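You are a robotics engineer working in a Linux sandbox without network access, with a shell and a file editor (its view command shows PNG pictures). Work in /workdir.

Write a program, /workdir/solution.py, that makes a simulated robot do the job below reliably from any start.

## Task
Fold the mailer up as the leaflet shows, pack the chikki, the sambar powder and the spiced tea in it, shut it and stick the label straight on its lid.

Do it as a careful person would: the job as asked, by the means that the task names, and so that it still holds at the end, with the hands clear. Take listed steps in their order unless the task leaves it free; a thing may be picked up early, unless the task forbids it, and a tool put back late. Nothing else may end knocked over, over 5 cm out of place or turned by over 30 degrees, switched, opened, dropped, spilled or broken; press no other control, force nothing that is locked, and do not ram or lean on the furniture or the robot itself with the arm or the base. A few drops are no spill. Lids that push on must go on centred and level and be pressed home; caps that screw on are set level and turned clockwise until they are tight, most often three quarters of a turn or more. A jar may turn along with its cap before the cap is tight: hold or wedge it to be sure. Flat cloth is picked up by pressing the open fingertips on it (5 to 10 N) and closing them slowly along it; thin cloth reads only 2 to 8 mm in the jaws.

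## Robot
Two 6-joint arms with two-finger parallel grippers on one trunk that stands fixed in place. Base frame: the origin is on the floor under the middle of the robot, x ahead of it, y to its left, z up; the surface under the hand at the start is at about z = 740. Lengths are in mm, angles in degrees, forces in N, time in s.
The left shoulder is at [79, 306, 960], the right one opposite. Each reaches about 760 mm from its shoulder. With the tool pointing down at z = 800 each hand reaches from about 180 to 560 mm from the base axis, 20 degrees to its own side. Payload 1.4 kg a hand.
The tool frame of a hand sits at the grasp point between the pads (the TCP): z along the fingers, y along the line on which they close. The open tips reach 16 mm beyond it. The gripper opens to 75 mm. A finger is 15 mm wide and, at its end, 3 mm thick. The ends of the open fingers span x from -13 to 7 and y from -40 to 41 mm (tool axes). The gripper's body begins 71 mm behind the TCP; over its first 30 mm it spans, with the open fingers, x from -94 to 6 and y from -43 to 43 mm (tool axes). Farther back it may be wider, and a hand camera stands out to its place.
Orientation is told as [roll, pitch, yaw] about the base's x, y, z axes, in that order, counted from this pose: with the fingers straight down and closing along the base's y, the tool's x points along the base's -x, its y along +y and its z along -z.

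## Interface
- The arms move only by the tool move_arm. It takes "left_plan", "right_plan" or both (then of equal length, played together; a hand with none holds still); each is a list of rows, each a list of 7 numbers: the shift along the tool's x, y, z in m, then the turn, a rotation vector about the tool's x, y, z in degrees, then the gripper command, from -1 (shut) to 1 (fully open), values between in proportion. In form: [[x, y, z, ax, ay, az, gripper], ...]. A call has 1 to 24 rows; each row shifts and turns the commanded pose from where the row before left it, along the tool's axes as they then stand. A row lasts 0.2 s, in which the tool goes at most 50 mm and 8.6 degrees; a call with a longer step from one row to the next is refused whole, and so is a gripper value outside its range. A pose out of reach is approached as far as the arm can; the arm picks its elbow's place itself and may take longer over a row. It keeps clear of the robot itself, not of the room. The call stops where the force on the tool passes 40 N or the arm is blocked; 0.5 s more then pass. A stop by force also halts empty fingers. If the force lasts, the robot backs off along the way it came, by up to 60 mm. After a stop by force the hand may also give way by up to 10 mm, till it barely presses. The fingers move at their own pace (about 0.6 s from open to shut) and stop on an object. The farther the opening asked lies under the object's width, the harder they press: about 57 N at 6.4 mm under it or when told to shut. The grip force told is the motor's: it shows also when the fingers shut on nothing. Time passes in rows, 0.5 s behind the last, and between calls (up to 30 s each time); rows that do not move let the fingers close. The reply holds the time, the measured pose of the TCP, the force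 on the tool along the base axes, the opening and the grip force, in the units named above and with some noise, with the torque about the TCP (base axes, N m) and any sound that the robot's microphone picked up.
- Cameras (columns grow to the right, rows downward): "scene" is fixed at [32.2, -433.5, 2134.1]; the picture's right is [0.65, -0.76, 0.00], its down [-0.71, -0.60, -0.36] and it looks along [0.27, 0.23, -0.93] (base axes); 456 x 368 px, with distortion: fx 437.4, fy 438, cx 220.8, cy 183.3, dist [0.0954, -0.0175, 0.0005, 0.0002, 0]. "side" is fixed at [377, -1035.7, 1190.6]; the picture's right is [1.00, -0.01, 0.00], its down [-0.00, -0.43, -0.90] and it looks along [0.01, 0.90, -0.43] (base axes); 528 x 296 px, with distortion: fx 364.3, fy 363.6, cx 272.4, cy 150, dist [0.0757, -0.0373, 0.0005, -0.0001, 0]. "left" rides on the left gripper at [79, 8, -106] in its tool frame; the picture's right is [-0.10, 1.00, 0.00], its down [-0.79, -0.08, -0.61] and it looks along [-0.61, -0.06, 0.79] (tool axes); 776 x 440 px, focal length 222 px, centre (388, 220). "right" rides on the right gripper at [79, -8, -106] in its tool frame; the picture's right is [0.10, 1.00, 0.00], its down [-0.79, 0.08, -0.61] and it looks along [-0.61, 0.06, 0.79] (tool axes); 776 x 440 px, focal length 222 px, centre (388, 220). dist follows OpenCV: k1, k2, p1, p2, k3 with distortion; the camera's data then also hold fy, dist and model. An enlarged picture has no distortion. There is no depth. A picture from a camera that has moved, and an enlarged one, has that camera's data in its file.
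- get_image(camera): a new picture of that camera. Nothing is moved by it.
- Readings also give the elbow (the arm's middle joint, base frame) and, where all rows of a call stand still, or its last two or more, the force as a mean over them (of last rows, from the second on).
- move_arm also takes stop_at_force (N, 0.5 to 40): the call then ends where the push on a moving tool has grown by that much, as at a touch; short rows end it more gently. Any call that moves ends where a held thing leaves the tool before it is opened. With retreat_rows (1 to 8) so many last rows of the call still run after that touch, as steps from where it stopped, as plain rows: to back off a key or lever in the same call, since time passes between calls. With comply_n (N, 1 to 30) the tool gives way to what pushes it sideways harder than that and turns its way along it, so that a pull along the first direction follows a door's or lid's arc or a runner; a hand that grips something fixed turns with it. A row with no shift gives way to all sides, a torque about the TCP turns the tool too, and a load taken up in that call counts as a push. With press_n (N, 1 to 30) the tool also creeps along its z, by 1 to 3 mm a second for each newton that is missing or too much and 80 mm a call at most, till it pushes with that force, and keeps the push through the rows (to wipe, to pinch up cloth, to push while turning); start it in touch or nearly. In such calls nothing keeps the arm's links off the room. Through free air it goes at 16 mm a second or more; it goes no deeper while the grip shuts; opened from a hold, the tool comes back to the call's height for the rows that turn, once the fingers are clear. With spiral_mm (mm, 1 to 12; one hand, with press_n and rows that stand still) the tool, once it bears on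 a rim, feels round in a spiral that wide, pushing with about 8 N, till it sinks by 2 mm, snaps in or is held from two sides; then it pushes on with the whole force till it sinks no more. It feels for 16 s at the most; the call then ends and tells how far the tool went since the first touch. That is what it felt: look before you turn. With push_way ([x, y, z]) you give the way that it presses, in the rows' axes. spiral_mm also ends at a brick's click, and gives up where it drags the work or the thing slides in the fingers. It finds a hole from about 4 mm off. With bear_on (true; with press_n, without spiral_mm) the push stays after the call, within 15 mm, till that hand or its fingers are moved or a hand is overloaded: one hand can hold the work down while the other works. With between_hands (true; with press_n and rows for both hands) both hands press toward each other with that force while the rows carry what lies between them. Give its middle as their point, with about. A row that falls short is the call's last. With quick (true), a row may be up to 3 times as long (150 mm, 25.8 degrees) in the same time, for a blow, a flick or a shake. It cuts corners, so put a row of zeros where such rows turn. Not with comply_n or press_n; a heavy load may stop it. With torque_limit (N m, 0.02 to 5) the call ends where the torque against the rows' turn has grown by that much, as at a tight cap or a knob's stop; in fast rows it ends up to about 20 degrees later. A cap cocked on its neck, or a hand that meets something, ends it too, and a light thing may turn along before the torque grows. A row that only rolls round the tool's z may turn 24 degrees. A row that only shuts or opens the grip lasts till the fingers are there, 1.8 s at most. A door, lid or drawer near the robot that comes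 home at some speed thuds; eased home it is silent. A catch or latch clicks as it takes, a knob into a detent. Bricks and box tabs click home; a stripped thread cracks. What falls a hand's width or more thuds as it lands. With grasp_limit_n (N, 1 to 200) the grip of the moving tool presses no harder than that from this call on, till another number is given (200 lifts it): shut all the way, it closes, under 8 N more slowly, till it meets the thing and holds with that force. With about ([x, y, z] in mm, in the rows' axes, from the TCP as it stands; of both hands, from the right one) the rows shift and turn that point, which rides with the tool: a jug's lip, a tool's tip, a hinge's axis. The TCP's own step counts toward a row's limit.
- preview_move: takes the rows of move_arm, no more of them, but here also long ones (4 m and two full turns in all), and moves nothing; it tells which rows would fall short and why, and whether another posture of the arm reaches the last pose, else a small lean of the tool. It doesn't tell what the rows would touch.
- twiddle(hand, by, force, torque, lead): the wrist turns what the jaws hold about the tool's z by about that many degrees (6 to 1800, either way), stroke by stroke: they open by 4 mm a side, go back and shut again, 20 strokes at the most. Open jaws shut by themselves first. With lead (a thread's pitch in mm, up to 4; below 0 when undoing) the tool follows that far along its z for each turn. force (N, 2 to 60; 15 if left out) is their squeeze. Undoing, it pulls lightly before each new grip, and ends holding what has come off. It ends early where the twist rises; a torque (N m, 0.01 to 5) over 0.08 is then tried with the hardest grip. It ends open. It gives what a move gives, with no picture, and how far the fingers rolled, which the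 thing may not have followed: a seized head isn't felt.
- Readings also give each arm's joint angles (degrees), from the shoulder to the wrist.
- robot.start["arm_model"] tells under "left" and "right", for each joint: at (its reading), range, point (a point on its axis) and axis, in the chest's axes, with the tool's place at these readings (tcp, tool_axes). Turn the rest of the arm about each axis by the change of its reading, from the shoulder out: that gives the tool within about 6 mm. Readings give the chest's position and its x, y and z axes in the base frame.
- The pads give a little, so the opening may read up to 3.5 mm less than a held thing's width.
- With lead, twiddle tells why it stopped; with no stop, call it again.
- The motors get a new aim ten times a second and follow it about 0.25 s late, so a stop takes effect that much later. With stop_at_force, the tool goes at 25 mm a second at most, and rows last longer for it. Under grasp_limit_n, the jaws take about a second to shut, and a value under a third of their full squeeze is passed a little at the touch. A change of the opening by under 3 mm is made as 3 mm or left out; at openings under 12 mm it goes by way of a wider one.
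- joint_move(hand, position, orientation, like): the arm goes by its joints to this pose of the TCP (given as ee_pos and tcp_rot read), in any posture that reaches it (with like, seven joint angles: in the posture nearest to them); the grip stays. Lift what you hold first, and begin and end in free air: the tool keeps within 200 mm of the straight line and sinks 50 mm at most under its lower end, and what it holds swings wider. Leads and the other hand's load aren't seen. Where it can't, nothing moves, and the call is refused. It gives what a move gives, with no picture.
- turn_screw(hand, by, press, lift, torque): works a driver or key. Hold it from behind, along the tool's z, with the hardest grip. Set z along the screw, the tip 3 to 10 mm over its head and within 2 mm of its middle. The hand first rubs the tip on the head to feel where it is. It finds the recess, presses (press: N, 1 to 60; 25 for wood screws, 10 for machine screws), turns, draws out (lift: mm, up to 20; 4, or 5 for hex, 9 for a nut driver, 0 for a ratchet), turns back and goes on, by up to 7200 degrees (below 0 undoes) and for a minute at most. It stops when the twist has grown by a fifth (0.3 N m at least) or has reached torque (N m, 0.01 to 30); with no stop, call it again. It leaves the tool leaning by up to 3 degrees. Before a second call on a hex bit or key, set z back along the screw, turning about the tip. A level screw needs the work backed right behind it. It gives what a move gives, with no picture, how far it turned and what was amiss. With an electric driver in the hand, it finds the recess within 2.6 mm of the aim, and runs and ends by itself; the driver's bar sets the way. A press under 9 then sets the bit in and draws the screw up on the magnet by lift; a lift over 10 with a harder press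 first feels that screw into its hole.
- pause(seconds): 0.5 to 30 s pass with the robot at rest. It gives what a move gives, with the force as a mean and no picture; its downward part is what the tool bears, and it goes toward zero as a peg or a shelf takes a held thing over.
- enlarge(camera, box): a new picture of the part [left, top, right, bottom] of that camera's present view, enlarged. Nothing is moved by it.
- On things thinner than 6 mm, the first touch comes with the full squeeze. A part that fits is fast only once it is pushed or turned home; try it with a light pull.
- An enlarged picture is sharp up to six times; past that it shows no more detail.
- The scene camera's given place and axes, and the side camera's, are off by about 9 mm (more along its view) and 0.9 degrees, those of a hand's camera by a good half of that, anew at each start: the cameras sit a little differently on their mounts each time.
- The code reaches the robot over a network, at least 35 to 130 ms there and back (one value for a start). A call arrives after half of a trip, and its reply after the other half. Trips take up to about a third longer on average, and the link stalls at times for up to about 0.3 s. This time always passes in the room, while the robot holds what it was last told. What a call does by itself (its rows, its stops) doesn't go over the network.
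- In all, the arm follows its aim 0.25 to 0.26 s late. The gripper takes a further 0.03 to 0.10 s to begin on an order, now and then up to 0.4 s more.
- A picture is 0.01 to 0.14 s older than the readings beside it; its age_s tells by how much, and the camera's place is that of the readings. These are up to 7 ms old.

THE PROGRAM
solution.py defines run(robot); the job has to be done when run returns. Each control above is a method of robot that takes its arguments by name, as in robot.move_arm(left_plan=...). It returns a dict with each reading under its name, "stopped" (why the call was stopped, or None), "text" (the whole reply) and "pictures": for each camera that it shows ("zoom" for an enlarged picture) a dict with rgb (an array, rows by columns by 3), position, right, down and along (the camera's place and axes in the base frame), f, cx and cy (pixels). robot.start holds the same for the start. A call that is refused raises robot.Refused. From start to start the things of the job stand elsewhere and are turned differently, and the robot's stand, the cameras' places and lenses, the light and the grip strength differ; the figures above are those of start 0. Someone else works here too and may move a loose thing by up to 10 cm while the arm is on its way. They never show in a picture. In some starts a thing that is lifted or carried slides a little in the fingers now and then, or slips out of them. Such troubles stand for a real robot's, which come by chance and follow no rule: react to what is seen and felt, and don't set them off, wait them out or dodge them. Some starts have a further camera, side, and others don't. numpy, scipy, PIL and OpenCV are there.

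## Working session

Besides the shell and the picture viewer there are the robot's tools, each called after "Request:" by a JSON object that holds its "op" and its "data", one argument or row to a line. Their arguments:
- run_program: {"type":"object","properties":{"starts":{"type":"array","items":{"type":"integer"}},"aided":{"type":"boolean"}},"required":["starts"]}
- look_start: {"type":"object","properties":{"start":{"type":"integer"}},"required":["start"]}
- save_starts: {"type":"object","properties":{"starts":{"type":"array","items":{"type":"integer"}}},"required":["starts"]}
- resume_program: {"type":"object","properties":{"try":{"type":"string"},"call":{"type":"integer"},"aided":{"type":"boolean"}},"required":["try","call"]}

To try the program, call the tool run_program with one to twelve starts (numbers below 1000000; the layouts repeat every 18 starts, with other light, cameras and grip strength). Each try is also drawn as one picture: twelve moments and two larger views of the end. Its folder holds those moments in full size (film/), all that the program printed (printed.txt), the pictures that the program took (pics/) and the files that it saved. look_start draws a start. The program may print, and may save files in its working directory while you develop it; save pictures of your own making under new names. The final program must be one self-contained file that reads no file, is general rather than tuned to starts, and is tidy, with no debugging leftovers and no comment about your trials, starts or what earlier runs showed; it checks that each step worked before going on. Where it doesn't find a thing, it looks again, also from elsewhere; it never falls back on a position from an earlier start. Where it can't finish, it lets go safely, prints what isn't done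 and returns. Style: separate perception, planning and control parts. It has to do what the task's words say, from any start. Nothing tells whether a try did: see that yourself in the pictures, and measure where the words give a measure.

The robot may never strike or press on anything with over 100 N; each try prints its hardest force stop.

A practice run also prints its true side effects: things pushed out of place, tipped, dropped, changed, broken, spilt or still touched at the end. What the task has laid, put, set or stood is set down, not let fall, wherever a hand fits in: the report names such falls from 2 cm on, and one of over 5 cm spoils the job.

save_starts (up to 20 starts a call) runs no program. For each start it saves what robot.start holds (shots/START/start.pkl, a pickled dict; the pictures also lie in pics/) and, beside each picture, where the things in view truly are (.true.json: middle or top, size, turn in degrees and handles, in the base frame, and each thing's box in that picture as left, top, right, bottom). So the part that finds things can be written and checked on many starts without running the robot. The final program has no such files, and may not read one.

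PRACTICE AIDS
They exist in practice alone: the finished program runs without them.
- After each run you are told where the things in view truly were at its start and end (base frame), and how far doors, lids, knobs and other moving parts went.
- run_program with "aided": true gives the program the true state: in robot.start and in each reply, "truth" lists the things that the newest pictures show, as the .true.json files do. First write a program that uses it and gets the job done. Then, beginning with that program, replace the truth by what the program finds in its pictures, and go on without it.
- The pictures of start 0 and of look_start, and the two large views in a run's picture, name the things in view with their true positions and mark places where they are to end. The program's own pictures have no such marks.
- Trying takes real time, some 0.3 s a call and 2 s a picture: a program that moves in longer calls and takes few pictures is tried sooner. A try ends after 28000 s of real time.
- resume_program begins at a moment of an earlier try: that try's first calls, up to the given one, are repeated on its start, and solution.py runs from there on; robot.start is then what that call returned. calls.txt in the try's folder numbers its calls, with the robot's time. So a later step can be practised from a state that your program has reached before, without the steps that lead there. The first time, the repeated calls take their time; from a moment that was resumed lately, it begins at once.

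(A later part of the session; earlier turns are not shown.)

Request:
{"op": "run_program", "data": {
  "starts": [0,1,2,3,4,5,6,7,8,9,11,12],
  "aided": true
}}

```text
start 0: the program ran to its end; ended at 63 s after 40 calls; force stops 0; side effects: none; picture: runs/081_start0/film.png
truly, at the start (base frame, mm): mailer middle [430.0, -55.0, 741.0], turned -78.0 degrees; chikki middle [466.0, -539.0, 749.0], turned -163.0 degrees; mailer inside top [434.0, -55.0, 743.0], turned -78.0 degrees; sambar powder middle [387.0, 283.0, 751.0], turned -107.0 degrees; spiced tea middle [400.0, -350.0, 751.0], turned -130.0 degrees; label middle [577.0, -318.0, 815.0], turned -78.0 degrees; mailer right front ear middle [368.0, -193.0, 741.0], turned to -0.0 degrees (shut 90.0, open 0.0); mailer right inner wall middle [472.0, -250.0, 741.0], turned to 0.0 degrees (shut 90.0, open 0.0); mailer right wall top middle [465.0, -217.0, 741.0], turned to 0.0 degrees (shut 90.0, open 0.0); mailer right outer wall middle [457.0, -182.0, 741.0], turned to -0.0 degrees (shut 90.0, open 0.0); mailer front wall middle [341.0, -75.0, 741.0], turned to 0.0 degrees (shut 90.0, open 0.0); mailer left inner wall middle [387.0, 139.0, 741.0], turned to 0.0 degrees (shut 90.0, open 0.0); mailer right back ear middle [543.0, -155.0, 741.0], turned to 0.0 degrees (shut 90.0, open 0.0); mailer left wall top middle [395.0, 106.0, 741.0], turned to 0.0 degrees (shut 90.0, open 0.0); label feeder middle [614.0, -310.0, 777.0], turned -78.0 degrees; mailer left outer wall middle [402.0, 72.0, 741.0], turned to -0.0 degrees (shut 90.0, open 0.0)
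truly, at the end (base frame, mm): mailer middle [430.0, -48.0, 741.0], turned -78.0 degrees; chikki middle [466.0, -539.0, 749.0], turned -163.0 degrees; mailer inside top [434.0, -47.0, 743.0], turned -78.0 degrees; sambar powder middle [387.0, 283.0, 751.0], turned -107.0 degrees; spiced tea middle [400.0, -350.0, 751.0], turned -130.0 degrees; label middle [577.0, -318.0, 815.0], turned -78.0 degrees; mailer front wall middle [341.0, -66.0, 742.0], turned to 0.1 degrees (shut 90.0, open 0.0); mailer back wall middle [519.0, -30.0, 742.0], turned to 0.0 degrees (shut 90.0, open 0.0); mailer left outer wall middle [404.0, 79.0, 742.0], turned to 0.0 degrees (shut 90.0, open 0.0); mailer left front ear middle [318.0, 53.0, 742.0], turned to 0.0 degrees (shut 90.0, open 0.0); mailer left back ear middle [493.0, 88.0, 742.0], turned to 0.0 degrees (shut 90.0, open 0.0); mailer left inner wall middle [390.0, 147.0, 742.0], turned to -0.0 degrees (shut 90.0, open 0.0); mailer left wall top middle [397.0, 113.0, 742.0], turned to -0.0 degrees (shut 90.0, open 0.0); mailer right outer wall middle [456.0, -176.0, 742.0], turned to 0.0 degrees (shut 90.0, open 0.0); mailer right front ear middle [367.0, -185.0, 742.0], turned to 0.0 degrees (shut 90.0, open 0.0); mailer right back ear middle [541.0, -149.0, 742.0], turned to 0.0 degrees (shut 90.0, open 0.0)
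truly, parts that move: mailer right front ear turns from 90 (shut) to 0 (open) degrees: -0 at the start, -0 to -0 on the way, 0 at the end; mailer right inner wall turns from 90 (shut) to 0 (open) degrees: 0 at the start, 0 to 0 on the way, 0 at the end; mailer right wall top turns from 90 (shut) to 0 (open) degrees: 0 at the start, 0 to 0 on the way, 0 at the end; mailer right outer wall turns from 90 (shut) to 0 (open) degrees: -0 at the start, -0 to -0 on the way, 0 at the end; mailer front wall turns from 90 (shut) to 0 (open) degrees: 0 at the start, 0 to 0.1 on the way, 0.1 at the end; mailer left inner wall turns from 90 (shut) to 0 (open) degrees: 0 at the start, 0 to 0 on the way, -0 at the end; mailer right back ear turns from 90 (shut) to 0 (open) degrees: 0 at the start, 0 to 0 on the way, 0 at the end; mailer left wall top turns from 90 (shut) to 0 (open) degrees: 0 at the start, 0 to 0 on the way, -0 at the end

start 1: the program ran to its end; ended at 63 s after 40 calls; force stops 0; side effects: none; picture: runs/081_start1/film.png
truly, at the start (base frame, mm): mailer middle [424.0, -67.0, 741.0], turned -70.0 degrees; chikki middle [374.0, -493.0, 749.0], turned -108.0 degrees; mailer inside top [428.0, -66.0, 743.0], turned -70.0 degrees; sambar powder middle [593.0, 218.0, 751.0], turned 149.0 degrees; spiced tea middle [491.0, -373.0, 751.0], turned -46.0 degrees; label middle [601.0, -313.0, 815.0], turned -73.0 degrees; mailer right front ear middle [382.0, -212.0, 741.0], turned to -0.0 degrees (shut 90.0, open 0.0); mailer left front ear middle [299.0, 16.0, 741.0], turned to -0.0 degrees (shut 90.0, open 0.0); mailer left outer wall middle [380.0, 55.0, 741.0], turned to -0.0 degrees (shut 90.0, open 0.0); mailer left wall top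 middle [368.0, 88.0, 741.0], turned to 0.0 degrees (shut 90.0, open 0.0); mailer left inner wall middle [356.0, 120.0, 741.0], turned to 0.0 degrees (shut 90.0, open 0.0); mailer front wall middle [339.0, -98.0, 741.0], turned to 0.0 degrees (shut 90.0, open 0.0); mailer right outer wall middle [468.0, -190.0, 741.0], turned to -0.0 degrees (shut 90.0, open 0.0); mailer right wall top middle [480.0, -222.0, 741.0], turned to 0.0 degrees (shut 90.0, open 0.0); mailer right inner wall middle [492.0, -255.0, 741.0], turned to 0.0 degrees (shut 90.0, open 0.0); mailer left back ear middle [466.0, 77.0, 741.0], turned to 0.0 degrees (shut 90.0, open 0.0)
truly, at the end (base frame, mm): mailer middle [425.0, -56.0, 741.0], turned -71.0 degrees; chikki middle [374.0, -493.0, 749.0], turned -108.0 degrees; mailer inside top [429.0, -55.0, 743.0], turned -71.0 degrees; sambar powder middle [593.0, 218.0, 751.0], turned 149.0 degrees; spiced tea middle [491.0, -373.0, 751.0], turned -46.0 degrees; label middle [601.0, -313.0, 815.0], turned -73.0 degrees; mailer front wall middle [340.0, -85.0, 742.0], turned to 0.1 degrees (shut 90.0, open 0.0); mailer back wall middle [511.0, -26.0, 741.0], turned to -0.0 degrees (shut 90.0, open 0.0); mailer left outer wall middle [383.0, 67.0, 742.0], turned to 0.0 degrees (shut 90.0, open 0.0); mailer left lid wing middle [560.0, 107.0, 742.0], turned to 0.0 degrees (shut 90.0, open 0.0); mailer left front ear middle [302.0, 29.0, 742.0], turned to 0.0 degrees (shut 90.0, open 0.0); mailer left back ear middle [470.0, 88.0, 742.0], turned to 0.0 degrees (shut 90.0, open 0.0); mailer right outer wall middle [468.0, -179.0, 742.0], turned to 0.0 degrees (shut 90.0, open 0.0); mailer left wall top middle [372.0, 100.0, 742.0], turned to -0.0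 degrees (shut 90.0, open 0.0); mailer right front ear middle [381.0, -200.0, 742.0], turned to 0.0 degrees (shut 90.0, open 0.0); mailer right back ear middle [549.0, -141.0, 742.0], turned to 0.0 degrees (shut 90.0, open 0.0)
truly, parts that move: mailer right front ear turns from 90 (shut) to 0 (open) degrees: -0 at the start, -0 to -0 on the way, 0 at the end; mailer left front ear turns from 90 (shut) to 0 (open) degrees: -0 at the start, -0 to -0 on the way, 0 at the end; mailer left outer wall turns from 90 (shut) to 0 (open) degrees: -0 at the start, -0 to -0 on the way, 0 at the end; mailer left wall top turns from 90 (shut) to 0 (open) degrees: 0 at the start, 0 to 0 on the way, -0 at the end; mailer left inner wall turns from 90 (shut) to 0 (open) degrees: 0 at the start, 0 to 0 on the way, 0 at the end; mailer front wall turns from 90 (shut) to 0 (open) degrees: 0 at the start, 0 to 0.1 on the way, 0.1 at the end; mailer right outer wall turns from 90 (shut) to 0 (open) degrees: -0 at the start, -0 to -0 on the way, 0 at the end; mailer right wall top turns from 90 (shut) to 0 (open) degrees: 0 at the start, 0 to 0 on the way, 0 at the end

start 2: the program ran to its end; ended at 66 s after 40 calls; force stops 0; side effects: none; picture: runs/081_start2/film.png
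truly, at the start (base frame, mm): mailer middle [270.0, 41.0, 741.0], turned -51.0 degrees; chikki middle [422.0, -293.0, 749.0], turned -40.0 degrees; mailer inside top [273.0, 43.0, 743.0], turned -51.0 degrees; sambar powder middle [458.0, 418.0, 751.0], turned -103.0 degrees; spiced tea middle [253.0, -197.0, 751.0], turned -26.0 degrees; label middle [540.0, -245.0, 815.0], turned -72.0 degrees; mailer back wall middle [340.0, 98.0, 741.0], turned to -0.0 degrees (shut 90.0, open 0.0); mailer right inner wall middle [395.0, -114.0, 741.0], turned to 0.0 degrees (shut 90.0, open 0.0); mailer right wall top middle [373.0, -87.0, 741.0], turned to 0.0 degrees (shut 90.0, open 0.0); mailer lid middle [409.0, 154.0, 741.0], turned to -0.0 degrees (shut 90.0, open 0.0); mailer right front ear middle [277.0, -110.0, 741.0], turned to -0.0 degrees (shut 90.0, open 0.0); mailer right outer wall middle [352.0, -60.0, 741.0], turned to -0.0 degrees (shut 90.0, open 0.0); mailer right back ear middle [415.0, 3.0, 741.0], turned to 0.0 degrees (shut 90.0, open 0.0); mailer left back ear middle [263.0, 191.0, 741.0], turned to 0.0 degrees (shut 90.0, open 0.0); mailer right lid wing middle [479.0, 68.0, 741.0], turned to 0.0 degrees (shut 90.0, open 0.0); mailer left lid wing middle [341.0, 240.0, 741.0], turned to 0.0 degrees (shut 90.0, open 0.0)
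truly, at the end (base frame, mm): mailer middle [271.0, 45.0, 741.0], turned -51.0 degrees; chikki middle [422.0, -293.0, 749.0], turned -40.0 degrees; mailer inside top [274.0, 48.0, 743.0], turned -51.0 degrees; sambar powder middle [458.0, 418.0, 751.0], turned -103.0 degrees; spiced tea middle [253.0, -197.0, 751.0], turned -26.0 degrees; label middle [540.0, -245.0, 815.0], turned -72.0 degrees; mailer back wall middle [342.0, 102.0, 742.0], turned to 0.0 degrees (shut 90.0, open 0.0); mailer front wall middle [200.0, -11.0, 742.0], turned to 0.0 degrees (shut 90.0, open 0.0); mailer left outer wall middle [189.0, 147.0, 742.0], turned to 0.0 degrees (shut 90.0, open 0.0); mailer left back ear middle [265.0, 196.0, 742.0], turned to 0.0 degrees (shut 90.0, open 0.0); mailer right outer wall middle [352.0, -56.0, 742.0], turned to 0.0 degrees (shut 90.0, open 0.0); mailer left wall top middle [168.0, 174.0, 742.0], turned to -0.0 degrees (shut 90.0, open 0.0); mailer left front ear middle [125.0, 84.0, 742.0], turned to 0.0 degrees (shut 90.0, open 0.0); mailer right back ear middle [416.0, 7.0, 742.0], turned to 0.0 degrees (shut 90.0, open 0.0); mailer lid middle [411.0, 158.0, 742.0], turned to -0.0 degrees (shut 90.0, open 0.0); mailer right front ear middle [277.0, -105.0, 742.0], turned to 0.0 degrees (shut 90.0, open 0.0)
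truly, parts that move: mailer back wall turns from 90 (shut) to 0 (open) degrees: -0 at the start, -0 to -0 on the way, 0 at the end; mailer right inner wall turns from 90 (shut) to 0 (open) degrees: 0 at the start, 0 to 0 on the way, 0 at the end; mailer right wall top turns from 90 (shut) to 0 (open) degrees: 0 at the start, 0 to 0 on the way, -0 at the end; mailer lid turns from 90 (shut) to 0 (open) degrees: -0 at the start, -0 to -0 on the way, -0 at the end; mailer right front ear turns from 90 (shut) to 0 (open) degrees: -0 at the start, -0 to -0 on the way, 0 at the end; mailer right outer wall turns from 90 (shut) to 0 (open) degrees: -0 at the start, -0 to -0 on the way, 0 at the end; mailer right back ear turns from 90 (shut) to 0 (open) degrees: 0 at the start, 0 to 0 on the way, 0 at the end; mailer left back ear turns from 90 (shut) to 0 (open) degrees: 0 at the start, 0 to 0 on the way, 0 at the end

start 3: the program ran to its end; ended at 7 s after 8 calls; force stops 0; side effects: none; picture: runs/081_start3/film.png
truly, at the start (base frame, mm): mailer middle [389.0, -1.0, 741.0], turned -39.0 degrees; chikki middle [419.0, -432.0, 749.0], turned -17.0 degrees; mailer inside top [391.0, 2.0, 743.0], turned -39.0 degrees; sambar powder middle [328.0, 332.0, 751.0], turned 81.0 degrees; spiced tea middle [372.0, -272.0, 751.0], turned -99.0 degrees; label middle [561.0, -347.0, 815.0], turned -82.0 degrees; mailer left outer wall middle [288.0, 81.0, 741.0], turned to -0.0 degrees (shut 90.0, open 0.0); mailer left front ear middle [239.0, 7.0, 741.0], turned to -0.0 degrees (shut 90.0, open 0.0); mailer left wall top middle [261.0, 103.0, 741.0], turned to -0.0 degrees (shut 90.0, open 0.0); mailer left inner wall middle [235.0, 125.0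, 741.0], turned to -0.0 degrees (shut 90.0, open 0.0); mailer right front ear middle [426.0, -147.0, 741.0], turned to -0.0 degrees (shut 90.0, open 0.0); mailer left back ear middle [352.0, 145.0, 741.0], turned to 0.0 degrees (shut 90.0, open 0.0); mailer front wall middle [332.0, -71.0, 741.0], turned to 0.0 degrees (shut 90.0, open 0.0); mailer back wall middle [446.0, 69.0, 741.0], turned to -0.0 degrees (shut 90.0, open 0.0); mailer right outer wall middle [490.0, -83.0, 741.0], turned to -0.0 degrees (shut 90.0, open 0.0); mailer left lid wing middle [417.0, 208.0, 741.0], turned to 0.0 degrees (shut 90.0, open 0.0)
truly, at the end (base frame, mm): mailer middle [389.0, -1.0, 741.0], turned -39.0 degrees; chikki middle [419.0, -432.0, 749.0], turned -17.0 degrees; mailer inside top [391.0, 2.0, 743.0], turned -39.0 degrees; sambar powder middle [328.0, 332.0, 751.0], turned 81.0 degrees; spiced tea middle [372.0, -272.0, 751.0], turned -99.0 degrees; label middle [561.0, -347.0, 815.0], turned -82.0 degrees; mailer front wall middle [332.0, -71.0, 741.0], turned to 0.0 degrees (shut 90.0, open 0.0); mailer left outer wall middle [288.0, 81.0, 741.0], turned to -0.0 degrees (shut 90.0, open 0.0); mailer back wall middle [446.0, 69.0, 741.0], turned to -0.0 degrees (shut 90.0, open 0.0); mailer left front ear middle [239.0, 7.0, 741.0], turned to -0.0 degrees (shut 90.0, open 0.0); mailer left back ear middle [352.0, 145.0, 741.0], turned to 0.0 degrees (shut 90.0, open 0.0); mailer left wall top middle [261.0, 103.0, 741.0], turned to -0.0 degrees (shut 90.0, open 0.0); mailer right outer wall middle [490.0, -83.0, 741.0], turned to -0.0 degrees (shut 90.0, open 0.0); mailer left inner wall middle [235.0, 125.0, 741.0], turned to -0.0 degrees (shut 90.0, open 0.0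); mailer right front ear middle [426.0, -147.0, 741.0], turned to -0.0 degrees (shut 90.0, open 0.0); mailer right back ear middle [539.0, -9.0, 741.0], turned to 0.0 degrees (shut 90.0, open 0.0)
truly, parts that move: mailer left outer wall turns from 90 (shut) to 0 (open) degrees: -0 at the start, -0 to -0 on the way, -0 at the end; mailer left front ear turns from 90 (shut) to 0 (open) degrees: -0 at the start, -0 to -0 on the way, -0 at the end; mailer left wall top turns from 90 (shut) to 0 (open) degrees: -0 at the start, -0 to -0 on the way, -0 at the end; mailer left inner wall turns from 90 (shut) to 0 (open) degrees: -0 at the start, -0 to -0 on the way, -0 at the end; mailer right front ear turns from 90 (shut) to 0 (open) degrees: -0 at the start, -0 to -0 on the way, -0 at the end; mailer left back ear turns from 90 (shut) to 0 (open) degrees: 0 at the start, 0 to 0 on the way, 0 at the end; mailer front wall turns from 90 (shut) to 0 (open) degrees: 0 at the start, 0 to 0 on the way, 0 at the end; mailer back wall turns from 90 (shut) to 0 (open) degrees: -0 at the start, -0 to -0 on the way, -0 at the end

start 4: the program ran to its end; ended at 64 s after 40 calls; force stops 0; side effects: none; picture: runs/081_start4/film.png
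truly, at the start (base frame, mm): mailer middle [424.0, 96.0, 741.0], turned -89.0 degrees; chikki middle [410.0, -355.0, 749.0], turned -132.0 degrees; mailer inside top [428.0, 96.0, 743.0], turned -89.0 degrees; sambar powder middle [544.0, 401.0, 751.0], turned -81.0 degrees; spiced tea middle [351.0, -229.0, 751.0], turned -136.0 degrees; label middle [558.0, -235.0, 815.0], turned -80.0 degrees; mailer front wall middle [334.0, 94.0, 741.0], turned to 0.0 degrees (shut 90.0, open 0.0); mailer right inner wall middle [428.0, -103.0, 741.0], turned to 0.0 degrees (shut 90.0, open 0.0); mailer right front ear middle [338.0, -27.0, 741.0], turned to -0.0 degrees (shut 90.0, open 0.0); mailer left front ear middle [333.0, 215.0, 741.0], turned to -0.0 degrees (shut 90.0, open 0.0); mailer right wall top middle [428.0, -69.0, 741.0], turned to 0.0 degrees (shut 90.0, open 0.0); mailer right outer wall middle [427.0, -34.0, 741.0], turned to -0.0 degrees (shut 90.0, open 0.0); mailer left outer wall middle [422.0, 226.0, 741.0], turned to -0.0 degrees (shut 90.0, open 0.0); mailer back wall middle [515.0, 98.0, 741.0], turned to -0.0 degrees (shut 90.0, open 0.0); mailer left wall top middle [421.0, 260.0, 741.0], turned to 0.0 degrees (shut 90.0, open 0.0); label feeder middle [595.0, -228.0, 777.0], turned -80.0 degrees
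truly, at the end (base frame, mm): mailer middle [426.0, 103.0, 741.0], turned -89.0 degrees; chikki middle [410.0, -355.0, 749.0], turned -132.0 degrees; mailer inside top [430.0, 103.0, 743.0], turned -89.0 degrees; sambar powder middle [544.0, 401.0, 751.0], turned -81.0 degrees; spiced tea middle [351.0, -229.0, 751.0], turned -136.0 degrees; label middle [558.0, -235.0, 815.0], turned -80.0 degrees; mailer front wall middle [336.0, 101.0, 742.0], turned to 0.0 degrees (shut 90.0, open 0.0); mailer back wall middle [517.0, 105.0, 742.0], turned to 0.0 degrees (shut 90.0, open 0.0); mailer left outer wall middle [424.0, 233.0, 742.0], turned to 0.0 degrees (shut 90.0, open 0.0); mailer right outer wall middle [429.0, -27.0, 742.0], turned to 0.0 degrees (shut 90.0, open 0.0); mailer left front ear middle [335.0, 223.0, 742.0], turned to 0.0 degrees (shut 90.0, open 0.0); mailer right front ear middle [339.0, -20.0, 742.0], turned to 0.0 degrees (shut 90.0, open 0.0); mailer left back ear middle [513.0, 226.0, 742.0], turned to 0.0 degrees (shut 90.0, open 0.0); mailer right back ear middle [518.0, -16.0, 742.0], turned to 0.0 degrees (shut 90.0, open 0.0); mailer left wall top middle [423.0, 268.0, 742.0], turned to 0.0 degrees (shut 90.0, open 0.0); mailer right wall top middle [429.0, -62.0, 742.0], turned to -0.0 degrees (shut 90.0, open 0.0)
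truly, parts that move: mailer front wall turns from 90 (shut) to 0 (open) degrees: 0 at the start, 0 to 0 on the way, 0 at the end; mailer right inner wall turns from 90 (shut) to 0 (open) degrees: 0 at the start, 0 to 0 on the way, 0 at the end; mailer right front ear turns from 90 (shut) to 0 (open) degrees: -0 at the start, -0 to -0 on the way, 0 at the end; mailer left front ear turns from 90 (shut) to 0 (open) degrees: -0 at the start, -0 to -0 on the way, 0 at the end; mailer right wall top turns from 90 (shut) to 0 (open) degrees: 0 at the start, 0 to 0 on the way, -0 at the end; mailer right outer wall turns from 90 (shut) to 0 (open) degrees: -0 at the start, -0 to -0 on the way, 0 at the end; mailer left outer wall turns from 90 (shut) to 0 (open) degrees: -0 at the start, -0 to 0.1 on the way, 0 at the end; mailer back wall turns from 90 (shut) to 0 (open) degrees: -0 at the start, -0 to -0 on the way, 0 at the end

start 5: the program ran to its end; ended at 58 s after 34 calls; force stops 1, the hardest at 40 N; side effects: parcel is still touched; picture: runs/081_start5/film.png
truly, at the start (base frame, mm): mailer middle [373.0, 136.0, 741.0], turned -107.0 degrees; chikki middle [305.0, -264.0, 749.0], turned 180.0 degrees; mailer inside top [377.0, 135.0, 743.0], turned -107.0 degrees; sambar powder middle [371.0, 499.0, 751.0], turned -101.0 degrees; spiced tea middle [342.0, -162.0, 751.0], turned 143.0 degrees; label middle [550.0, -161.0, 815.0], turned -65.0 degrees; mailer left outer wall middle [412.0, 260.0, 741.0], turned to -0.0 degrees (shut 90.0, open 0.0); mailer left front ear middle [324.0, 278.0, 741.0], turned to -0.0 degrees (shut 90.0, open 0.0); mailer front wall middle [287.0, 163.0, 741.0], turned to 0.0 degrees (shut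 90.0, open 0.0); mailer left wall top middle [422.0, 293.0, 741.0], turned to 0.0 degrees (shut 90.0, open 0.0); mailer left inner wall middle [432.0, 326.0, 741.0], turned to 0.0 degrees (shut 90.0, open 0.0); mailer left back ear middle [494.0, 225.0, 741.0], turned to 0.0 degrees (shut 90.0, open 0.0); mailer back wall middle [459.0, 109.0, 741.0], turned to -0.0 degrees (shut 90.0, open 0.0); mailer right front ear middle [252.0, 47.0, 741.0], turned to -0.0 degrees (shut 90.0, open 0.0); mailer right outer wall middle [334.0, 12.0, 741.0], turned to -0.0 degrees (shut 90.0, open 0.0); mailer left lid wing middle [578.0, 187.0, 741.0], turned to 0.0 degrees (shut 90.0, open 0.0)
truly, at the end (base frame, mm): mailer middle [373.0, 136.0, 741.0], turned -107.0 degrees; chikki middle [305.0, -264.0, 749.0], turned 180.0 degrees; mailer inside top [377.0, 134.0, 743.0], turned -107.0 degrees; sambar powder middle [371.0, 499.0, 751.0], turned -101.0 degrees; spiced tea middle [342.0, -162.0, 751.0], turned 143.0 degrees; label middle [550.0, -161.0, 815.0], turned -65.0 degrees; mailer back wall middle [459.0, 109.0, 741.0], turned to 0.0 degrees (shut 90.0, open 0.0); mailer front wall middle [287.0, 163.0, 742.0], turned to 0.0 degrees (shut 90.0, open 0.0); mailer right outer wall middle [334.0, 12.0, 742.0], turned to 0.0 degrees (shut 90.0, open 0.0); mailer right back ear middle [422.0, -7.0, 742.0], turned to 0.0 degrees (shut 90.0, open 0.0); mailer left outer wall middle [412.0, 260.0, 741.0], turned to 0.0 degrees (shut 90.0, open 0.0); mailer left back ear middle [494.0, 225.0, 742.0], turned to 0.0 degrees (shut 90.0, open 0.0); mailer lid middle [544.0, 82.0, 741.0], turned to -0.0 degrees (shut 90.0, open 0.0); mailer right wall top middle [324.0, -22.0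, 742.0], turned to -0.0 degrees (shut 90.0, open 0.0); mailer right front ear middle [252.0, 47.0, 742.0], turned to 0.0 degrees (shut 90.0, open 0.0); mailer left wall top middle [422.0, 293.0, 741.0], turned to -0.0 degrees (shut 90.0, open 0.0)
truly, parts that move: mailer left outer wall turns from 90 (shut) to 0 (open) degrees: -0 at the start, -0 to -0 on the way, 0 at the end; mailer left front ear turns from 90 (shut) to 0 (open) degrees: -0 at the start, -0 to -0 on the way, -0 at the end; mailer front wall turns from 90 (shut) to 0 (open) degrees: 0 at the start, 0 to 0 on the way, 0 at the end; mailer left wall top turns from 90 (shut) to 0 (open) degrees: 0 at the start, 0 to 0 on the way, -0 at the end; mailer left inner wall turns from 90 (shut) to 0 (open) degrees: 0 at the start, 0 to 0 on the way, 0 at the end; mailer left back ear turns from 90 (shut) to 0 (open) degrees: 0 at the start, 0 to 0 on the way, 0 at the end; mailer back wall turns from 90 (shut) to 0 (open) degrees: -0 at the start, -0 to -0 on the way, 0 at the end; mailer right front ear turns from 90 (shut) to 0 (open) degrees: -0 at the start, -0 to -0 on the way, 0 at the end

start 6: the program ran to its end; ended at 72 s after 42 calls; force stops 0; side effects: none; picture: runs/081_start6/film.png
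truly, at the start (base frame, mm): mailer middle [399.0, 138.0, 741.0], turned -125.0 degrees; chikki middle [264.0, -294.0, 749.0], turned 94.0 degrees; mailer inside top [403.0, 136.0, 743.0], turned -125.0 degrees; sambar powder middle [282.0, 369.0, 751.0], turned -91.0 degrees; spiced tea middle [569.0, -153.0, 751.0], turned -112.0 degrees; label middle [417.0, -302.0, 815.0], turned -82.0 degrees; mailer right inner wall middle [285.0, -25.0, 741.0], turned to 0.0 degrees (shut 90.0, open 0.0); mailer right front ear middle [257.0, 90.0, 741.0], turned to -0.0 degrees (shut 90.0, open 0.0); mailer right wall top middle [304.0, 3.0, 741.0], turned to 0.0 degrees (shut 90.0, open 0.0); mailer right outer wall middle [324.0, 32.0, 741.0], turned to -0.0 degrees (shut 90.0, open 0.0); mailer right back ear middle [402.0, -12.0, 741.0], turned to 0.0 degrees (shut 90.0, open 0.0); mailer front wall middle [325.0, 190.0, 741.0], turned to 0.0 degrees (shut 90.0, open 0.0); mailer right lid wing middle [483.0, -56.0, 741.0], turned to 0.0 degrees (shut 90.0, open 0.0); label feeder middle [455.0, -297.0, 777.0], turned -82.0 degrees; mailer back wall middle [473.0, 86.0, 741.0], turned to -0.0 degrees (shut 90.0, open 0.0); mailer left front ear middle [396.0, 288.0, 741.0], turned to -0.0 degrees (shut 90.0, open 0.0)
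truly, at the end (base frame, mm): mailer middle [399.0, 142.0, 741.0], turned -125.0 degrees; chikki middle [264.0, -294.0, 749.0], turned 94.0 degrees; mailer inside top [402.0, 140.0, 743.0], turned -125.0 degrees; sambar powder middle [282.0, 369.0, 751.0], turned -91.0 degrees; spiced tea middle [569.0, -153.0, 751.0], turned -112.0 degrees; label middle [417.0, -302.0, 815.0], turned -82.0 degrees; mailer front wall middle [325.0, 193.0, 742.0], turned to 0.1 degrees (shut 90.0, open 0.0); mailer back wall middle [473.0, 90.0, 741.0], turned to -0.0 degrees (shut 90.0, open 0.0); mailer left outer wall middle [473.0, 249.0, 742.0], turned to 0.0 degrees (shut 90.0, open 0.0); mailer left front ear middle [395.0, 292.0, 742.0], turned to 0.0 degrees (shut 90.0, open 0.0); mailer right outer wall middle [325.0, 35.0, 742.0], turned to 0.0 degrees (shut 90.0, open 0.0); mailer right front ear middle [257.0, 93.0, 742.0], turned to 0.0 degrees (shut 90.0, open 0.0); mailer left wall top middle [493.0, 277.0, 742.0], turned to -0.0 degrees (shut 90.0, open 0.0); mailer left back ear middle [541.0, 191.0, 742.0], turned to 0.0 degrees (shut 90.0, open 0.0); mailer right back ear middle [403.0, -8.0, 742.0], turned to 0.0 degrees (shut 90.0, open 0.0); mailer right wall top middle [305.0, 7.0, 742.0], turned to -0.0 degrees (shut 90.0, open 0.0)
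truly, parts that move: mailer right inner wall turns from 90 (shut) to 0 (open) degrees: 0 at the start, 0 to 0 on the way, 0 at the end; mailer right front ear turns from 90 (shut) to 0 (open) degrees: -0 at the start, -0 to -0 on the way, 0 at the end; mailer right wall top turns from 90 (shut) to 0 (open) degrees: 0 at the start, 0 to 0 on the way, -0 at the end; mailer right outer wall turns from 90 (shut) to 0 (open) degrees: -0 at the start, -0 to -0 on the way, 0 at the end; mailer right back ear turns from 90 (shut) to 0 (open) degrees: 0 at the start, 0 to 0 on the way, 0 at the end; mailer front wall turns from 90 (shut) to 0 (open) degrees: 0 at the start, 0 to 0.1 on the way, 0.1 at the end; mailer right lid wing turns from 90 (shut) to 0 (open) degrees: 0 at the start, 0 to 0 on the way, 0 at the end; mailer back wall turns from 90 (shut) to 0 (open) degrees: -0 at the start, -0 to -0 on the way, -0 at the end

start 7: the program ran to its end; ended at 63 s after 40 calls; force stops 0; side effects: none; picture: runs/081_start7/film.png
truly, at the start (base frame, mm): mailer middle [401.0, 96.0, 741.0], turned -104.0 degrees; chikki middle [601.0, -348.0, 749.0], turned -152.0 degrees; mailer inside top [405.0, 95.0, 743.0], turned -104.0 degrees; sambar powder middle [580.0, 301.0, 751.0], turned -51.0 degrees; spiced tea middle [480.0, -154.0, 751.0], turned -28.0 degrees; label middle [569.0, -173.0, 815.0], turned -84.0 degrees; mailer front wall middle [314.0, 118.0, 741.0], turned to 0.0 degrees (shut 90.0, open 0.0); mailer left front ear middle [344.0, 236.0, 741.0], turned to -0.0 degrees (shut 90.0, open 0.0); mailer right front ear middle [285.0, 1.0, 741.0], turned to -0.0 degrees (shut 90.0, open 0.0); mailer left outer wall middle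 [433.0, 223.0, 741.0], turned to -0.0 degrees (shut 90.0, open 0.0); mailer right outer wall middle [370.0, -30.0, 741.0], turned to -0.0 degrees (shut 90.0, open 0.0); mailer left wall top middle [441.0, 256.0, 741.0], turned to 0.0 degrees (shut 90.0, open 0.0); mailer back wall middle [489.0, 74.0, 741.0], turned to -0.0 degrees (shut 90.0, open 0.0); mailer right wall top middle [361.0, -63.0, 741.0], turned to 0.0 degrees (shut 90.0, open 0.0); mailer left inner wall middle [450.0, 290.0, 741.0], turned to 0.0 degrees (shut 90.0, open 0.0); mailer left back ear middle [517.0, 192.0, 741.0], turned to 0.0 degrees (shut 90.0, open 0.0)
truly, at the end (base frame, mm): mailer middle [401.0, 107.0, 741.0], turned -103.0 degrees; chikki middle [601.0, -348.0, 749.0], turned -152.0 degrees; mailer inside top [405.0, 106.0, 743.0], turned -103.0 degrees; sambar powder middle [580.0, 301.0, 751.0], turned -51.0 degrees; spiced tea middle [480.0, -154.0, 751.0], turned -28.0 degrees; label middle [560.0, -130.0, 815.0], turned -129.0 degrees; mailer front wall middle [313.0, 128.0, 742.0], turned to 0.0 degrees (shut 90.0, open 0.0); mailer back wall middle [490.0, 87.0, 741.0], turned to -0.0 degrees (shut 90.0, open 0.0); mailer left outer wall middle [431.0, 234.0, 742.0], turned to 0.0 degrees (shut 90.0, open 0.0); mailer left front ear middle [342.0, 245.0, 742.0], turned to 0.0 degrees (shut 90.0, open 0.0); mailer right outer wall middle [372.0, -19.0, 742.0], turned to 0.0 degrees (shut 90.0, open 0.0); mailer left back ear middle [515.0, 205.0, 742.0], turned to 0.0 degrees (shut 90.0, open 0.0); mailer left wall top middle [438.0, 268.0, 742.0], turned to 0.0 degrees (shut 90.0, open 0.0); mailer right front ear middle [287.0, 9.0, 742.0], turned to 0.0 degrees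 (shut 90.0, open 0.0); mailer right back ear middle [461.0, -31.0, 742.0], turned to 0.0 degrees (shut 90.0, open 0.0); mailer right wall top middle [364.0, -53.0, 742.0], turned to 0.0 degrees (shut 90.0, open 0.0)
truly, parts that move: mailer front wall turns from 90 (shut) to 0 (open) degrees: 0 at the start, 0 to 0 on the way, 0 at the end; mailer left front ear turns from 90 (shut) to 0 (open) degrees: -0 at the start, -0 to -0 on the way, 0 at the end; mailer right front ear turns from 90 (shut) to 0 (open) degrees: -0 at the start, -0 to -0 on the way, 0 at the end; mailer left outer wall turns from 90 (shut) to 0 (open) degrees: -0 at the start, -0 to -0 on the way, 0 at the end; mailer right outer wall turns from 90 (shut) to 0 (open) degrees: -0 at the start, -0 to -0 on the way, 0 at the end; mailer left wall top turns from 90 (shut) to 0 (open) degrees: 0 at the start, 0 to 0 on the way, 0 at the end; mailer back wall turns from 90 (shut) to 0 (open) degrees: -0 at the start, -0 to -0 on the way, -0 at the end; mailer right wall top turns from 90 (shut) to 0 (open) degrees: 0 at the start, 0 to 0 on the way, 0 at the end

start 8: the program ran to its end; ended at 76 s after 42 calls; force stops 0; side effects: none; picture: runs/081_start8/film.png
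truly, at the start (base frame, mm): mailer middle [387.0, -25.0, 741.0], turned -71.0 degrees; chikki middle [401.0, -484.0, 749.0], turned 68.0 degrees; mailer inside top [391.0, -23.0, 743.0], turned -71.0 degrees; sambar powder middle [386.0, 279.0, 751.0], turned -55.0 degrees; spiced tea middle [585.0, -240.0, 751.0], turned -62.0 degrees; label middle [551.0, -395.0, 815.0], turned -90.0 degrees; mailer left front ear middle [264.0, 62.0, 741.0], turned to -0.0 degrees (shut 90.0, open 0.0); mailer front wall middle [301.0, -53.0, 741.0], turned to 0.0 degrees (shut 90.0, open 0.0); mailer right front ear middle [341.0, -168.0, 741.0], turned to -0.0 degrees (shut 90.0, open 0.0); mailer left outer wall middle [345.0, 99.0, 741.0], turned to -0.0 degrees (shut 90.0, open 0.0); mailer right wall top middle [440.0, -181.0, 741.0], turned to 0.0 degrees (shut 90.0, open 0.0); mailer right inner wall middle [450.0, -213.0, 741.0], turned to 0.0 degrees (shut 90.0, open 0.0); mailer right outer wall middle [428.0, -148.0, 741.0], turned to -0.0 degrees (shut 90.0, open 0.0); mailer left wall top middle [334.0, 132.0, 741.0], turned to 0.0 degrees (shut 90.0, open 0.0); mailer left inner wall middle [323.0, 164.0, 741.0], turned to 0.0 degrees (shut 90.0, open 0.0); mailer left back ear middle [433.0, 119.0, 741.0], turned to 0.0 degrees (shut 90.0, open 0.0)
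truly, at the end (base frame, mm): mailer middle [388.0, -16.0, 741.0], turned -72.0 degrees; chikki middle [401.0, -484.0, 749.0], turned 68.0 degrees; mailer inside top [392.0, -15.0, 743.0], turned -72.0 degrees; sambar powder middle [386.0, 279.0, 751.0], turned -55.0 degrees; spiced tea middle [585.0, -240.0, 751.0], turned -62.0 degrees; label middle [551.0, -408.0, 815.0], turned -80.0 degrees; mailer back wall middle [474.0, 12.0, 741.0], turned to 0.0 degrees (shut 90.0, open 0.0); mailer front wall middle [302.0, -44.0, 742.0], turned to 0.1 degrees (shut 90.0, open 0.0); mailer left outer wall middle [348.0, 108.0, 742.0], turned to 0.0 degrees (shut 90.0, open 0.0); mailer left inner wall middle [327.0, 173.0, 742.0], turned to 0.0 degrees (shut 90.0, open 0.0); mailer left back ear middle [436.0, 127.0, 742.0], turned to 0.0 degrees (shut 90.0, open 0.0); mailer left front ear middle [266.0, 72.0, 742.0], turned to 0.0 degrees (shut 90.0, open 0.0); mailer right outer wall middle [429.0, -140.0, 741.0], turned to -0.0 degrees (shut 90.0, open 0.0); mailer left wall top middle [337.0, 141.0, 742.0], turned to 0.0 degrees (shut 90.0, open 0.0); mailer right back ear middle [511.0, -104.0, 742.0], turned to 0.1 degrees (shut 90.0, open 0.0); mailer right front ear middle [341.0, -159.0, 742.0], turned to 0.0 degrees (shut 90.0, open 0.0)
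truly, parts that move: mailer left front ear turns from 90 (shut) to 0 (open) degrees: -0 at the start, -0 to -0 on the way, 0 at the end; mailer front wall turns from 90 (shut) to 0 (open) degrees: 0 at the start, 0 to 0.1 on the way, 0.1 at the end; mailer right front ear turns from 90 (shut) to 0 (open) degrees: -0 at the start, -0 to -0 on the way, 0 at the end; mailer left outer wall turns from 90 (shut) to 0 (open) degrees: -0 at the start, -0 to -0 on the way, 0 at the end; mailer right wall top turns from 90 (shut) to 0 (open) degrees: 0 at the start, 0 to 0 on the way, -0 at the end; mailer right inner wall turns from 90 (shut) to 0 (open) degrees: 0 at the start, 0 to 0 on the way, 0 at the end; mailer right outer wall turns from 90 (shut) to 0 (open) degrees: -0 at the start, -0 to 0.1 on the way, -0 at the end; mailer left wall top turns from 90 (shut) to 0 (open) degrees: 0 at the start, 0 to 0 on the way, 0 at the end

start 9: the program ran to its end; ended at 64 s after 35 calls; force stops 1, the hardest at 40 N; side effects: parcel is still touched; picture: runs/081_start9/film.png
truly, at the start (base frame, mm): mailer middle [360.0, 124.0, 741.0], turned -100.0 degrees; chikki middle [529.0, -251.0, 749.0], turned -88.0 degrees; mailer inside top [364.0, 123.0, 743.0], turned -100.0 degrees; sambar powder middle [586.0, 450.0, 751.0], turned 4.0 degrees; spiced tea middle [407.0, -238.0, 751.0], turned 9.0 degrees; label middle [595.0, -59.0, 815.0], turned -125.0 degrees; mailer left outer wall middle [381.0, 252.0, 741.0], turned to 0.0 degrees (shut 90.0, open 0.0); mailer left wall top middle [387.0, 286.0, 741.0], turned to -0.0 degrees (shut 90.0, open 0.0); mailer left front ear middle [292.0, 258.0, 741.0], turned to 0.0 degrees (shut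 90.0, open 0.0); mailer left inner wall middle [393.0, 320.0, 741.0], turned to 0.0 degrees (shut 90.0, open 0.0); mailer left back ear middle [468.0, 228.0, 741.0], turned to 0.0 degrees (shut 90.0, open 0.0); mailer front wall middle [271.0, 138.0, 741.0], turned to 0.0 degrees (shut 90.0, open 0.0); mailer back wall middle [449.0, 109.0, 741.0], turned to -0.0 degrees (shut 90.0, open 0.0); mailer left lid wing middle [556.0, 203.0, 741.0], turned to 0.0 degrees (shut 90.0, open 0.0); mailer lid middle [537.0, 94.0, 741.0], turned to -0.0 degrees (shut 90.0, open 0.0); mailer right outer wall middle [338.0, -5.0, 742.0], turned to 0.0 degrees (shut 90.0, open 0.0)
truly, at the end (base frame, mm): mailer middle [360.0, 123.0, 741.0], turned -99.0 degrees; chikki middle [529.0, -251.0, 749.0], turned -88.0 degrees; mailer inside top [364.0, 123.0, 743.0], turned -99.0 degrees; sambar powder middle [586.0, 450.0, 751.0], turned 4.0 degrees; spiced tea middle [407.0, -238.0, 751.0], turned 9.0 degrees; label middle [595.0, -59.0, 815.0], turned -125.0 degrees; mailer back wall middle [449.0, 109.0, 741.0], turned to 0.0 degrees (shut 90.0, open 0.0); mailer front wall middle [271.0, 138.0, 742.0], turned to 0.0 degrees (shut 90.0, open 0.0); mailer right outer wall middle [338.0, -5.0, 742.0], turned to 0.0 degrees (shut 90.0, open 0.0); mailer right back ear middle [428.0, -11.0, 742.0], turned to 0.0 degrees (shut 90.0, open 0.0); mailer left outer wall middle [381.0, 252.0, 742.0], turned to 0.0 degrees (shut 90.0, open 0.0); mailer left back ear middle [468.0, 228.0, 742.0], turned to 0.0 degrees (shut 90.0, open 0.0); mailer lid middle [537.0, 94.0, 741.0], turned to -0.0 degrees (shut 90.0, open 0.0); mailer right wall top middle [333.0, -39.0, 742.0], turned to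 -0.0 degrees (shut 90.0, open 0.0); mailer right front ear middle [252.0, 19.0, 742.0], turned to 0.0 degrees (shut 90.0, open 0.0); mailer left front ear middle [292.0, 258.0, 742.0], turned to -0.0 degrees (shut 90.0, open 0.0)
truly, parts that move: mailer left outer wall turns from 90 (shut) to 0 (open) degrees: 0 at the start, 0 to 0 on the way, 0 at the end; mailer left wall top turns from 90 (shut) to 0 (open) degrees: -0 at the start, -0 to -0 on the way, -0 at the end; mailer left front ear turns from 90 (shut) to 0 (open) degrees: 0 at the start, 0 to 0 on the way, -0 at the end; mailer left inner wall turns from 90 (shut) to 0 (open) degrees: 0 at the start, 0 to 0 on the way, 0 at the end; mailer left back ear turns from 90 (shut) to 0 (open) degrees: 0 at the start, 0 to 0 on the way, 0 at the end; mailer front wall turns from 90 (shut) to 0 (open) degrees: 0 at the start, 0 to 0 on the way, 0 at the end; mailer back wall turns from 90 (shut) to 0 (open) degrees: -0 at the start, -0 to -0 on the way, 0 at the end; mailer left lid wing turns from 90 (shut) to 0 (open) degrees: 0 at the start, 0 to 0 on the way, 0 at the end

start 11: the program ran to its end; ended at 60 s after 40 calls; force stops 0; side effects: none; picture: runs/081_start11/film.png
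truly, at the start (base frame, mm): mailer middle [364.0, 174.0, 741.0], turned -95.0 degrees; chikki middle [455.0, -329.0, 749.0], turned -60.0 degrees; mailer inside top [368.0, 173.0, 743.0], turned -95.0 degrees; sambar powder middle [303.0, 474.0, 751.0], turned 44.0 degrees; spiced tea middle [362.0, -221.0, 751.0], turned -166.0 degrees; label middle [531.0, -184.0, 815.0], turned -98.0 degrees; mailer right inner wall middle [346.0, -25.0, 741.0], turned to 0.0 degrees (shut 90.0, open 0.0); mailer right wall top middle [349.0, 9.0, 741.0], turned to 0.0 degrees (shut 90.0, open 0.0); mailer right outer wall middle [352.0, 44.0, 741.0], turned to -0.0 degrees (shut 90.0, open 0.0); mailer front wall middle [274.0, 182.0, 741.0], turned to 0.0 degrees (shut 90.0, open 0.0); mailer right front ear middle [264.0, 61.0, 741.0], turned to -0.0 degrees (shut 90.0, open 0.0); mailer right back ear middle [442.0, 45.0, 741.0], turned to 0.0 degrees (shut 90.0, open 0.0); mailer left front ear middle [286.0, 302.0, 741.0], turned to -0.0 degrees (shut 90.0, open 0.0); mailer left outer wall middle [375.0, 303.0, 741.0], turned to -0.0 degrees (shut 90.0, open 0.0); label feeder middle [569.0, -189.0, 777.0], turned -98.0 degrees; mailer back wall middle [454.0, 166.0, 741.0], turned to -0.0 degrees (shut 90.0, open 0.0)
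truly, at the end (base frame, mm): mailer middle [364.0, 176.0, 741.0], turned -95.0 degrees; chikki middle [455.0, -329.0, 749.0], turned -60.0 degrees; mailer inside top [368.0, 175.0, 743.0], turned -95.0 degrees; sambar powder middle [303.0, 474.0, 751.0], turned 44.0 degrees; spiced tea middle [362.0, -221.0, 751.0], turned -166.0 degrees; label middle [531.0, -184.0, 815.0], turned -98.0 degrees; mailer back wall middle [454.0, 167.0, 742.0], turned to 0.0 degrees (shut 90.0, open 0.0); mailer front wall middle [274.0, 184.0, 742.0], turned to 0.1 degrees (shut 90.0, open 0.0); mailer left outer wall middle [375.0, 305.0, 742.0], turned to 0.0 degrees (shut 90.0, open 0.0); mailer left back ear middle [463.0, 288.0, 742.0], turned to 0.0 degrees (shut 90.0, open 0.0); mailer left front ear middle [286.0, 304.0, 742.0], turned to 0.0 degrees (shut 90.0, open 0.0); mailer right outer wall middle [352.0, 46.0, 742.0], turned to 0.0 degrees (shut 90.0, open 0.0); mailer left wall top middle [378.0, 340.0, 742.0], turned to -0.0 degrees (shut 90.0, open 0.0); mailer right back ear middle [442.0, 47.0, 742.0], turned to 0.0 degrees (shut 90.0, open 0.0); mailer right front ear middle [264.0, 63.0, 742.0], turned to 0.0 degrees (shut 90.0, open 0.0); mailer lid middle [542.0, 160.0, 742.0], turned to -0.0 degrees (shut 90.0, open 0.0)
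truly, parts that move: mailer right inner wall turns from 90 (shut) to 0 (open) degrees: 0 at the start, 0 to 0 on the way, 0 at the end; mailer right wall top turns from 90 (shut) to 0 (open) degrees: 0 at the start, 0 to 0 on the way, -0 at the end; mailer right outer wall turns from 90 (shut) to 0 (open) degrees: -0 at the start, -0 to -0 on the way, 0 at the end; mailer front wall turns from 90 (shut) to 0 (open) degrees: 0 at the start, 0 to 0.1 on the way, 0.1 at the end; mailer right front ear turns from 90 (shut) to 0 (open) degrees: -0 at the start, -0 to -0 on the way, 0 at the end; mailer right back ear turns from 90 (shut) to 0 (open) degrees: 0 at the start, 0 to 0 on the way, 0 at the end; mailer left front ear turns from 90 (shut) to 0 (open) degrees: -0 at the start, -0 to -0 on the way, 0 at the end; mailer left outer wall turns from 90 (shut) to 0 (open) degrees: -0 at the start, -0 to -0 on the way, 0 at the end

start 12: the program ran to its end; ended at 69 s after 40 calls; force stops 0; side effects: none; picture: runs/081_start12/film.png
truly, at the start (base frame, mm): mailer middle [461.0, 86.0, 741.0], turned 27.0 degrees; chikki middle [450.0, -237.0, 749.0], turned -107.0 degrees; mailer inside top [459.0, 89.0, 743.0], turned 27.0 degrees; sambar powder middle [554.0, 445.0, 751.0], turned 28.0 degrees; spiced tea middle [365.0, -136.0, 751.0], turned 0.0 degrees; label middle [530.0, -211.0, 815.0], turned -99.0 degrees; mailer left lid wing middle [280.0, 195.0, 741.0], turned to 0.0 degrees (shut 90.0, open 0.0); mailer lid middle [378.0, 245.0, 741.0], turned to -0.0 degrees (shut 90.0, open 0.0); mailer back wall middle [419.0, 166.0, 741.0], turned to -0.0 degrees (shut 90.0, open 0.0); mailer left back ear middle [312.0, 109.0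, 741.0], turned to 0.0 degrees (shut 90.0, open 0.0); mailer tuck flap middle [339.0, 321.0, 741.0], turned to -0.0 degrees (shut 90.0, open 0.0); mailer left outer wall middle [346.0, 26.0, 741.0], turned to -0.0 degrees (shut 90.0, open 0.0); mailer right lid wing middle [476.0, 297.0, 741.0], turned to 0.0 degrees (shut 90.0, open 0.0); mailer left wall top middle [315.0, 10.0, 741.0], turned to 0.0 degrees (shut 90.0, open 0.0); mailer right back ear middle [527.0, 221.0, 741.0], turned to 0.0 degrees (shut 90.0, open 0.0); mailer left inner wall middle [284.0, -6.0, 741.0], turned to 0.0 degrees (shut 90.0, open 0.0)
truly, at the end (base frame, mm): mailer middle [461.0, 88.0, 741.0], turned 27.0 degrees; chikki middle [450.0, -237.0, 749.0], turned -107.0 degrees; mailer inside top [459.0, 92.0, 743.0], turned 27.0 degrees; sambar powder middle [554.0, 445.0, 751.0], turned 28.0 degrees; spiced tea middle [365.0, -136.0, 751.0], turned 0.0 degrees; label middle [530.0, -211.0, 815.0], turned -99.0 degrees; mailer back wall middle [420.0, 169.0, 741.0], turned to 0.0 degrees (shut 90.0, open 0.0); mailer right outer wall middle [577.0, 148.0, 742.0], turned to 0.0 degrees (shut 90.0, open 0.0); mailer front wall middle [503.0, 8.0, 742.0], turned to 0.1 degrees (shut 90.0, open 0.0); mailer right back ear middle [528.0, 223.0, 742.0], turned to 0.0 degrees (shut 90.0, open 0.0); mailer left outer wall middle [346.0, 28.0, 742.0], turned to 0.0 degrees (shut 90.0, open 0.0); mailer left back ear middle [313.0, 112.0, 742.0], turned to 0.0 degrees (shut 90.0, open 0.0); mailer right wall top middle [608.0, 164.0, 742.0], turned to -0.0 degrees (shut 90.0, open 0.0); mailer lid middle [379.0, 247.0, 742.0], turned to 0.0 degrees (shut 90.0, open 0.0); mailer right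 front ear middle [610.0, 65.0, 742.0], turned to 0.0 degrees (shut 90.0, open 0.0); mailer left front ear middle [395.0, -47.0, 742.0], turned to 0.0 degrees (shut 90.0, open 0.0)
truly, parts that move: mailer left lid wing turns from 90 (shut) to 0 (open) degrees: 0 at the start, 0 to 0 on the way, 0 at the end; mailer lid turns from 90 (shut) to 0 (open) degrees: -0 at the start, -0 to -0 on the way, 0 at the end; mailer back wall turns from 90 (shut) to 0 (open) degrees: -0 at the start, -0 to -0 on the way, 0 at the end; mailer left back ear turns from 90 (shut) to 0 (open) degrees: 0 at the start, 0 to 0 on the way, 0 at the end; mailer tuck flap turns from 90 (shut) to 0 (open) degrees: -0 at the start, -0 to -0 on the way, -0 at the end; mailer left outer wall turns from 90 (shut) to 0 (open) degrees: -0 at the start, -0 to 0.1 on the way, 0 at the end; mailer right lid wing turns from 90 (shut) to 0 (open) degrees: 0 at the start, 0 to 0 on the way, 0 at the end; mailer left wall top turns from 90 (shut) to 0 (open) degrees: 0 at the start, 0 to 0 on the way, -0 at the end
```

```bash
cd /workdir; for d in $(ls -d runs/* | tail -12); do echo $d; tail -3 $d/log.txt | cut -c1-150; done
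```

```text
runs/081_start0
goal [420.6 -34.1 738. ] -90.04705357458319
#40 look  r q0.94/313/0 d [-17.    3.3  -0.5] E[420.4 -49.1 737.9 -78.4]  T[430, -48, 741] y-78.0 t0 
real s 108.28135371208191
runs/081_start1
goal [418.4 -39.  738.8] -84.18927922062454
#40 look  r q0.78/316/0 d [-12.9   3.8  -0.5] E[419.1 -51.1 738.7 -70.4]  T[425, -56, 741] y-71.0 t0 
real s 106.0406277179718
runs/081_start11
goal [358.6 188.7 729.8] -84.1772330981809
#40 look  l q0.84/297/0 d [-15.2  -4.2   0.2] E[359.5 173.9 729.9 -95.4] w+=-2 T[364, 176, 741] y-95.0 t0 
real s 101.71197009086609
runs/081_start12
goal [474.6 126.7 737.3] 12.744552623555494
#40 look  l q0.76/244/0 d [ 9.6 17.2 -0. ] E[475.5 109.6 737.3  27.6] fe+=16 fe-=-3 T[461, 88, 741] y27.0 t0 
real s 117.40409445762634
runs/081_start2
goal [258.9  71.8 740.5] -64.66931044909856
#40 look  l q0.86/259/0 d [-14.3  10.1  -0.2] E[260.9  54.9 740.7 -50. ]  T[271, 45, 741] y-51.0 t0 
real s 110.16290187835693
runs/081_start3
survey (np.float64(0.7424400611552525), 409) E[394.5  -5.8 742.9 -40.6]  T[389, -1, 741] y-39.0 t0 
#8 look  l q0.00/311/0 d [0. 0. 0.] E[394.5  -5.8 742.9 -40.6]  T[389, -1, 741] y-39.0 t0 
HALT lost
runs/081_start4
goal [418.  119.  740.2] -77.72960392724012
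#40 look  l q0.88/231/0 d [-19.4  -0.9  -0. ] E[419.7 104.6 740.1 -89.3]  T[426, 103, 741] y-89.0 t0 
real s 100.84344553947449
runs/081_start5
#34 None l aim [-4.8  2.  44.9] is [-4.8  2.  44.9] F [-0.  -0.3  1.7] o1 g74.9/0 stopped in row 1 (left hand): the force on the tool passed its limit
   TEXT stopped in row 1 (left hand): the force on the tool passed its limit at 40 N (the readings are from after the stop); the commanded pose is now
HALT stopped in row 1 (left hand): the force on the tool passed its limit at 40 N (the readings are from after the stop); the commanded pose is now th
runs/081_start6
goal [401.1 176.9 734.5] -109.8722257874842
#42 look  l q0.87/326/0 d [-12.9 -11.1  -0.5] E[ 400.1  163.   734.5 -123.4]  T[399, 142, 741] y-125.0 t0 
real s 115.71588897705078
runs/081_start7
goal [409.  119.7 741.4] -89.99833967722243
#40 look  l q0.94/330/0 d [-16.9  -3.   -0.2] E[ 408.   106.9  741.2 -103.8]  T[401, 107, 741] y-103.0 t0 
real s 105.96888017654419
runs/081_start8
goal [384.4   2.1 738.5] -86.49953024516647
#42 look  r q0.94/302/0 d [-14.3   4.1  -0.5] E[384.6 -11.8 738.4 -72.2]  T[388, -16, 741] y-72.0 t0 
real s 132.42320227622986
runs/081_start9
#35 None l aim [-11.   -5.1  50.7] is [-11.   -5.1  50.7] F [0.4 0.9 1.7] o1 g74.9/0 stopped in row 11 (left hand): the force on the tool passed its l
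   TEXT stopped in row 11 (left hand): the force on the tool passed its limit at 40 N (the readings are from after the stop); the commanded pose is no
HALT stopped in row 11 (left hand): the force on the tool passed its limit at 40 N (the readings are from after the stop); the commanded pose is now t
```

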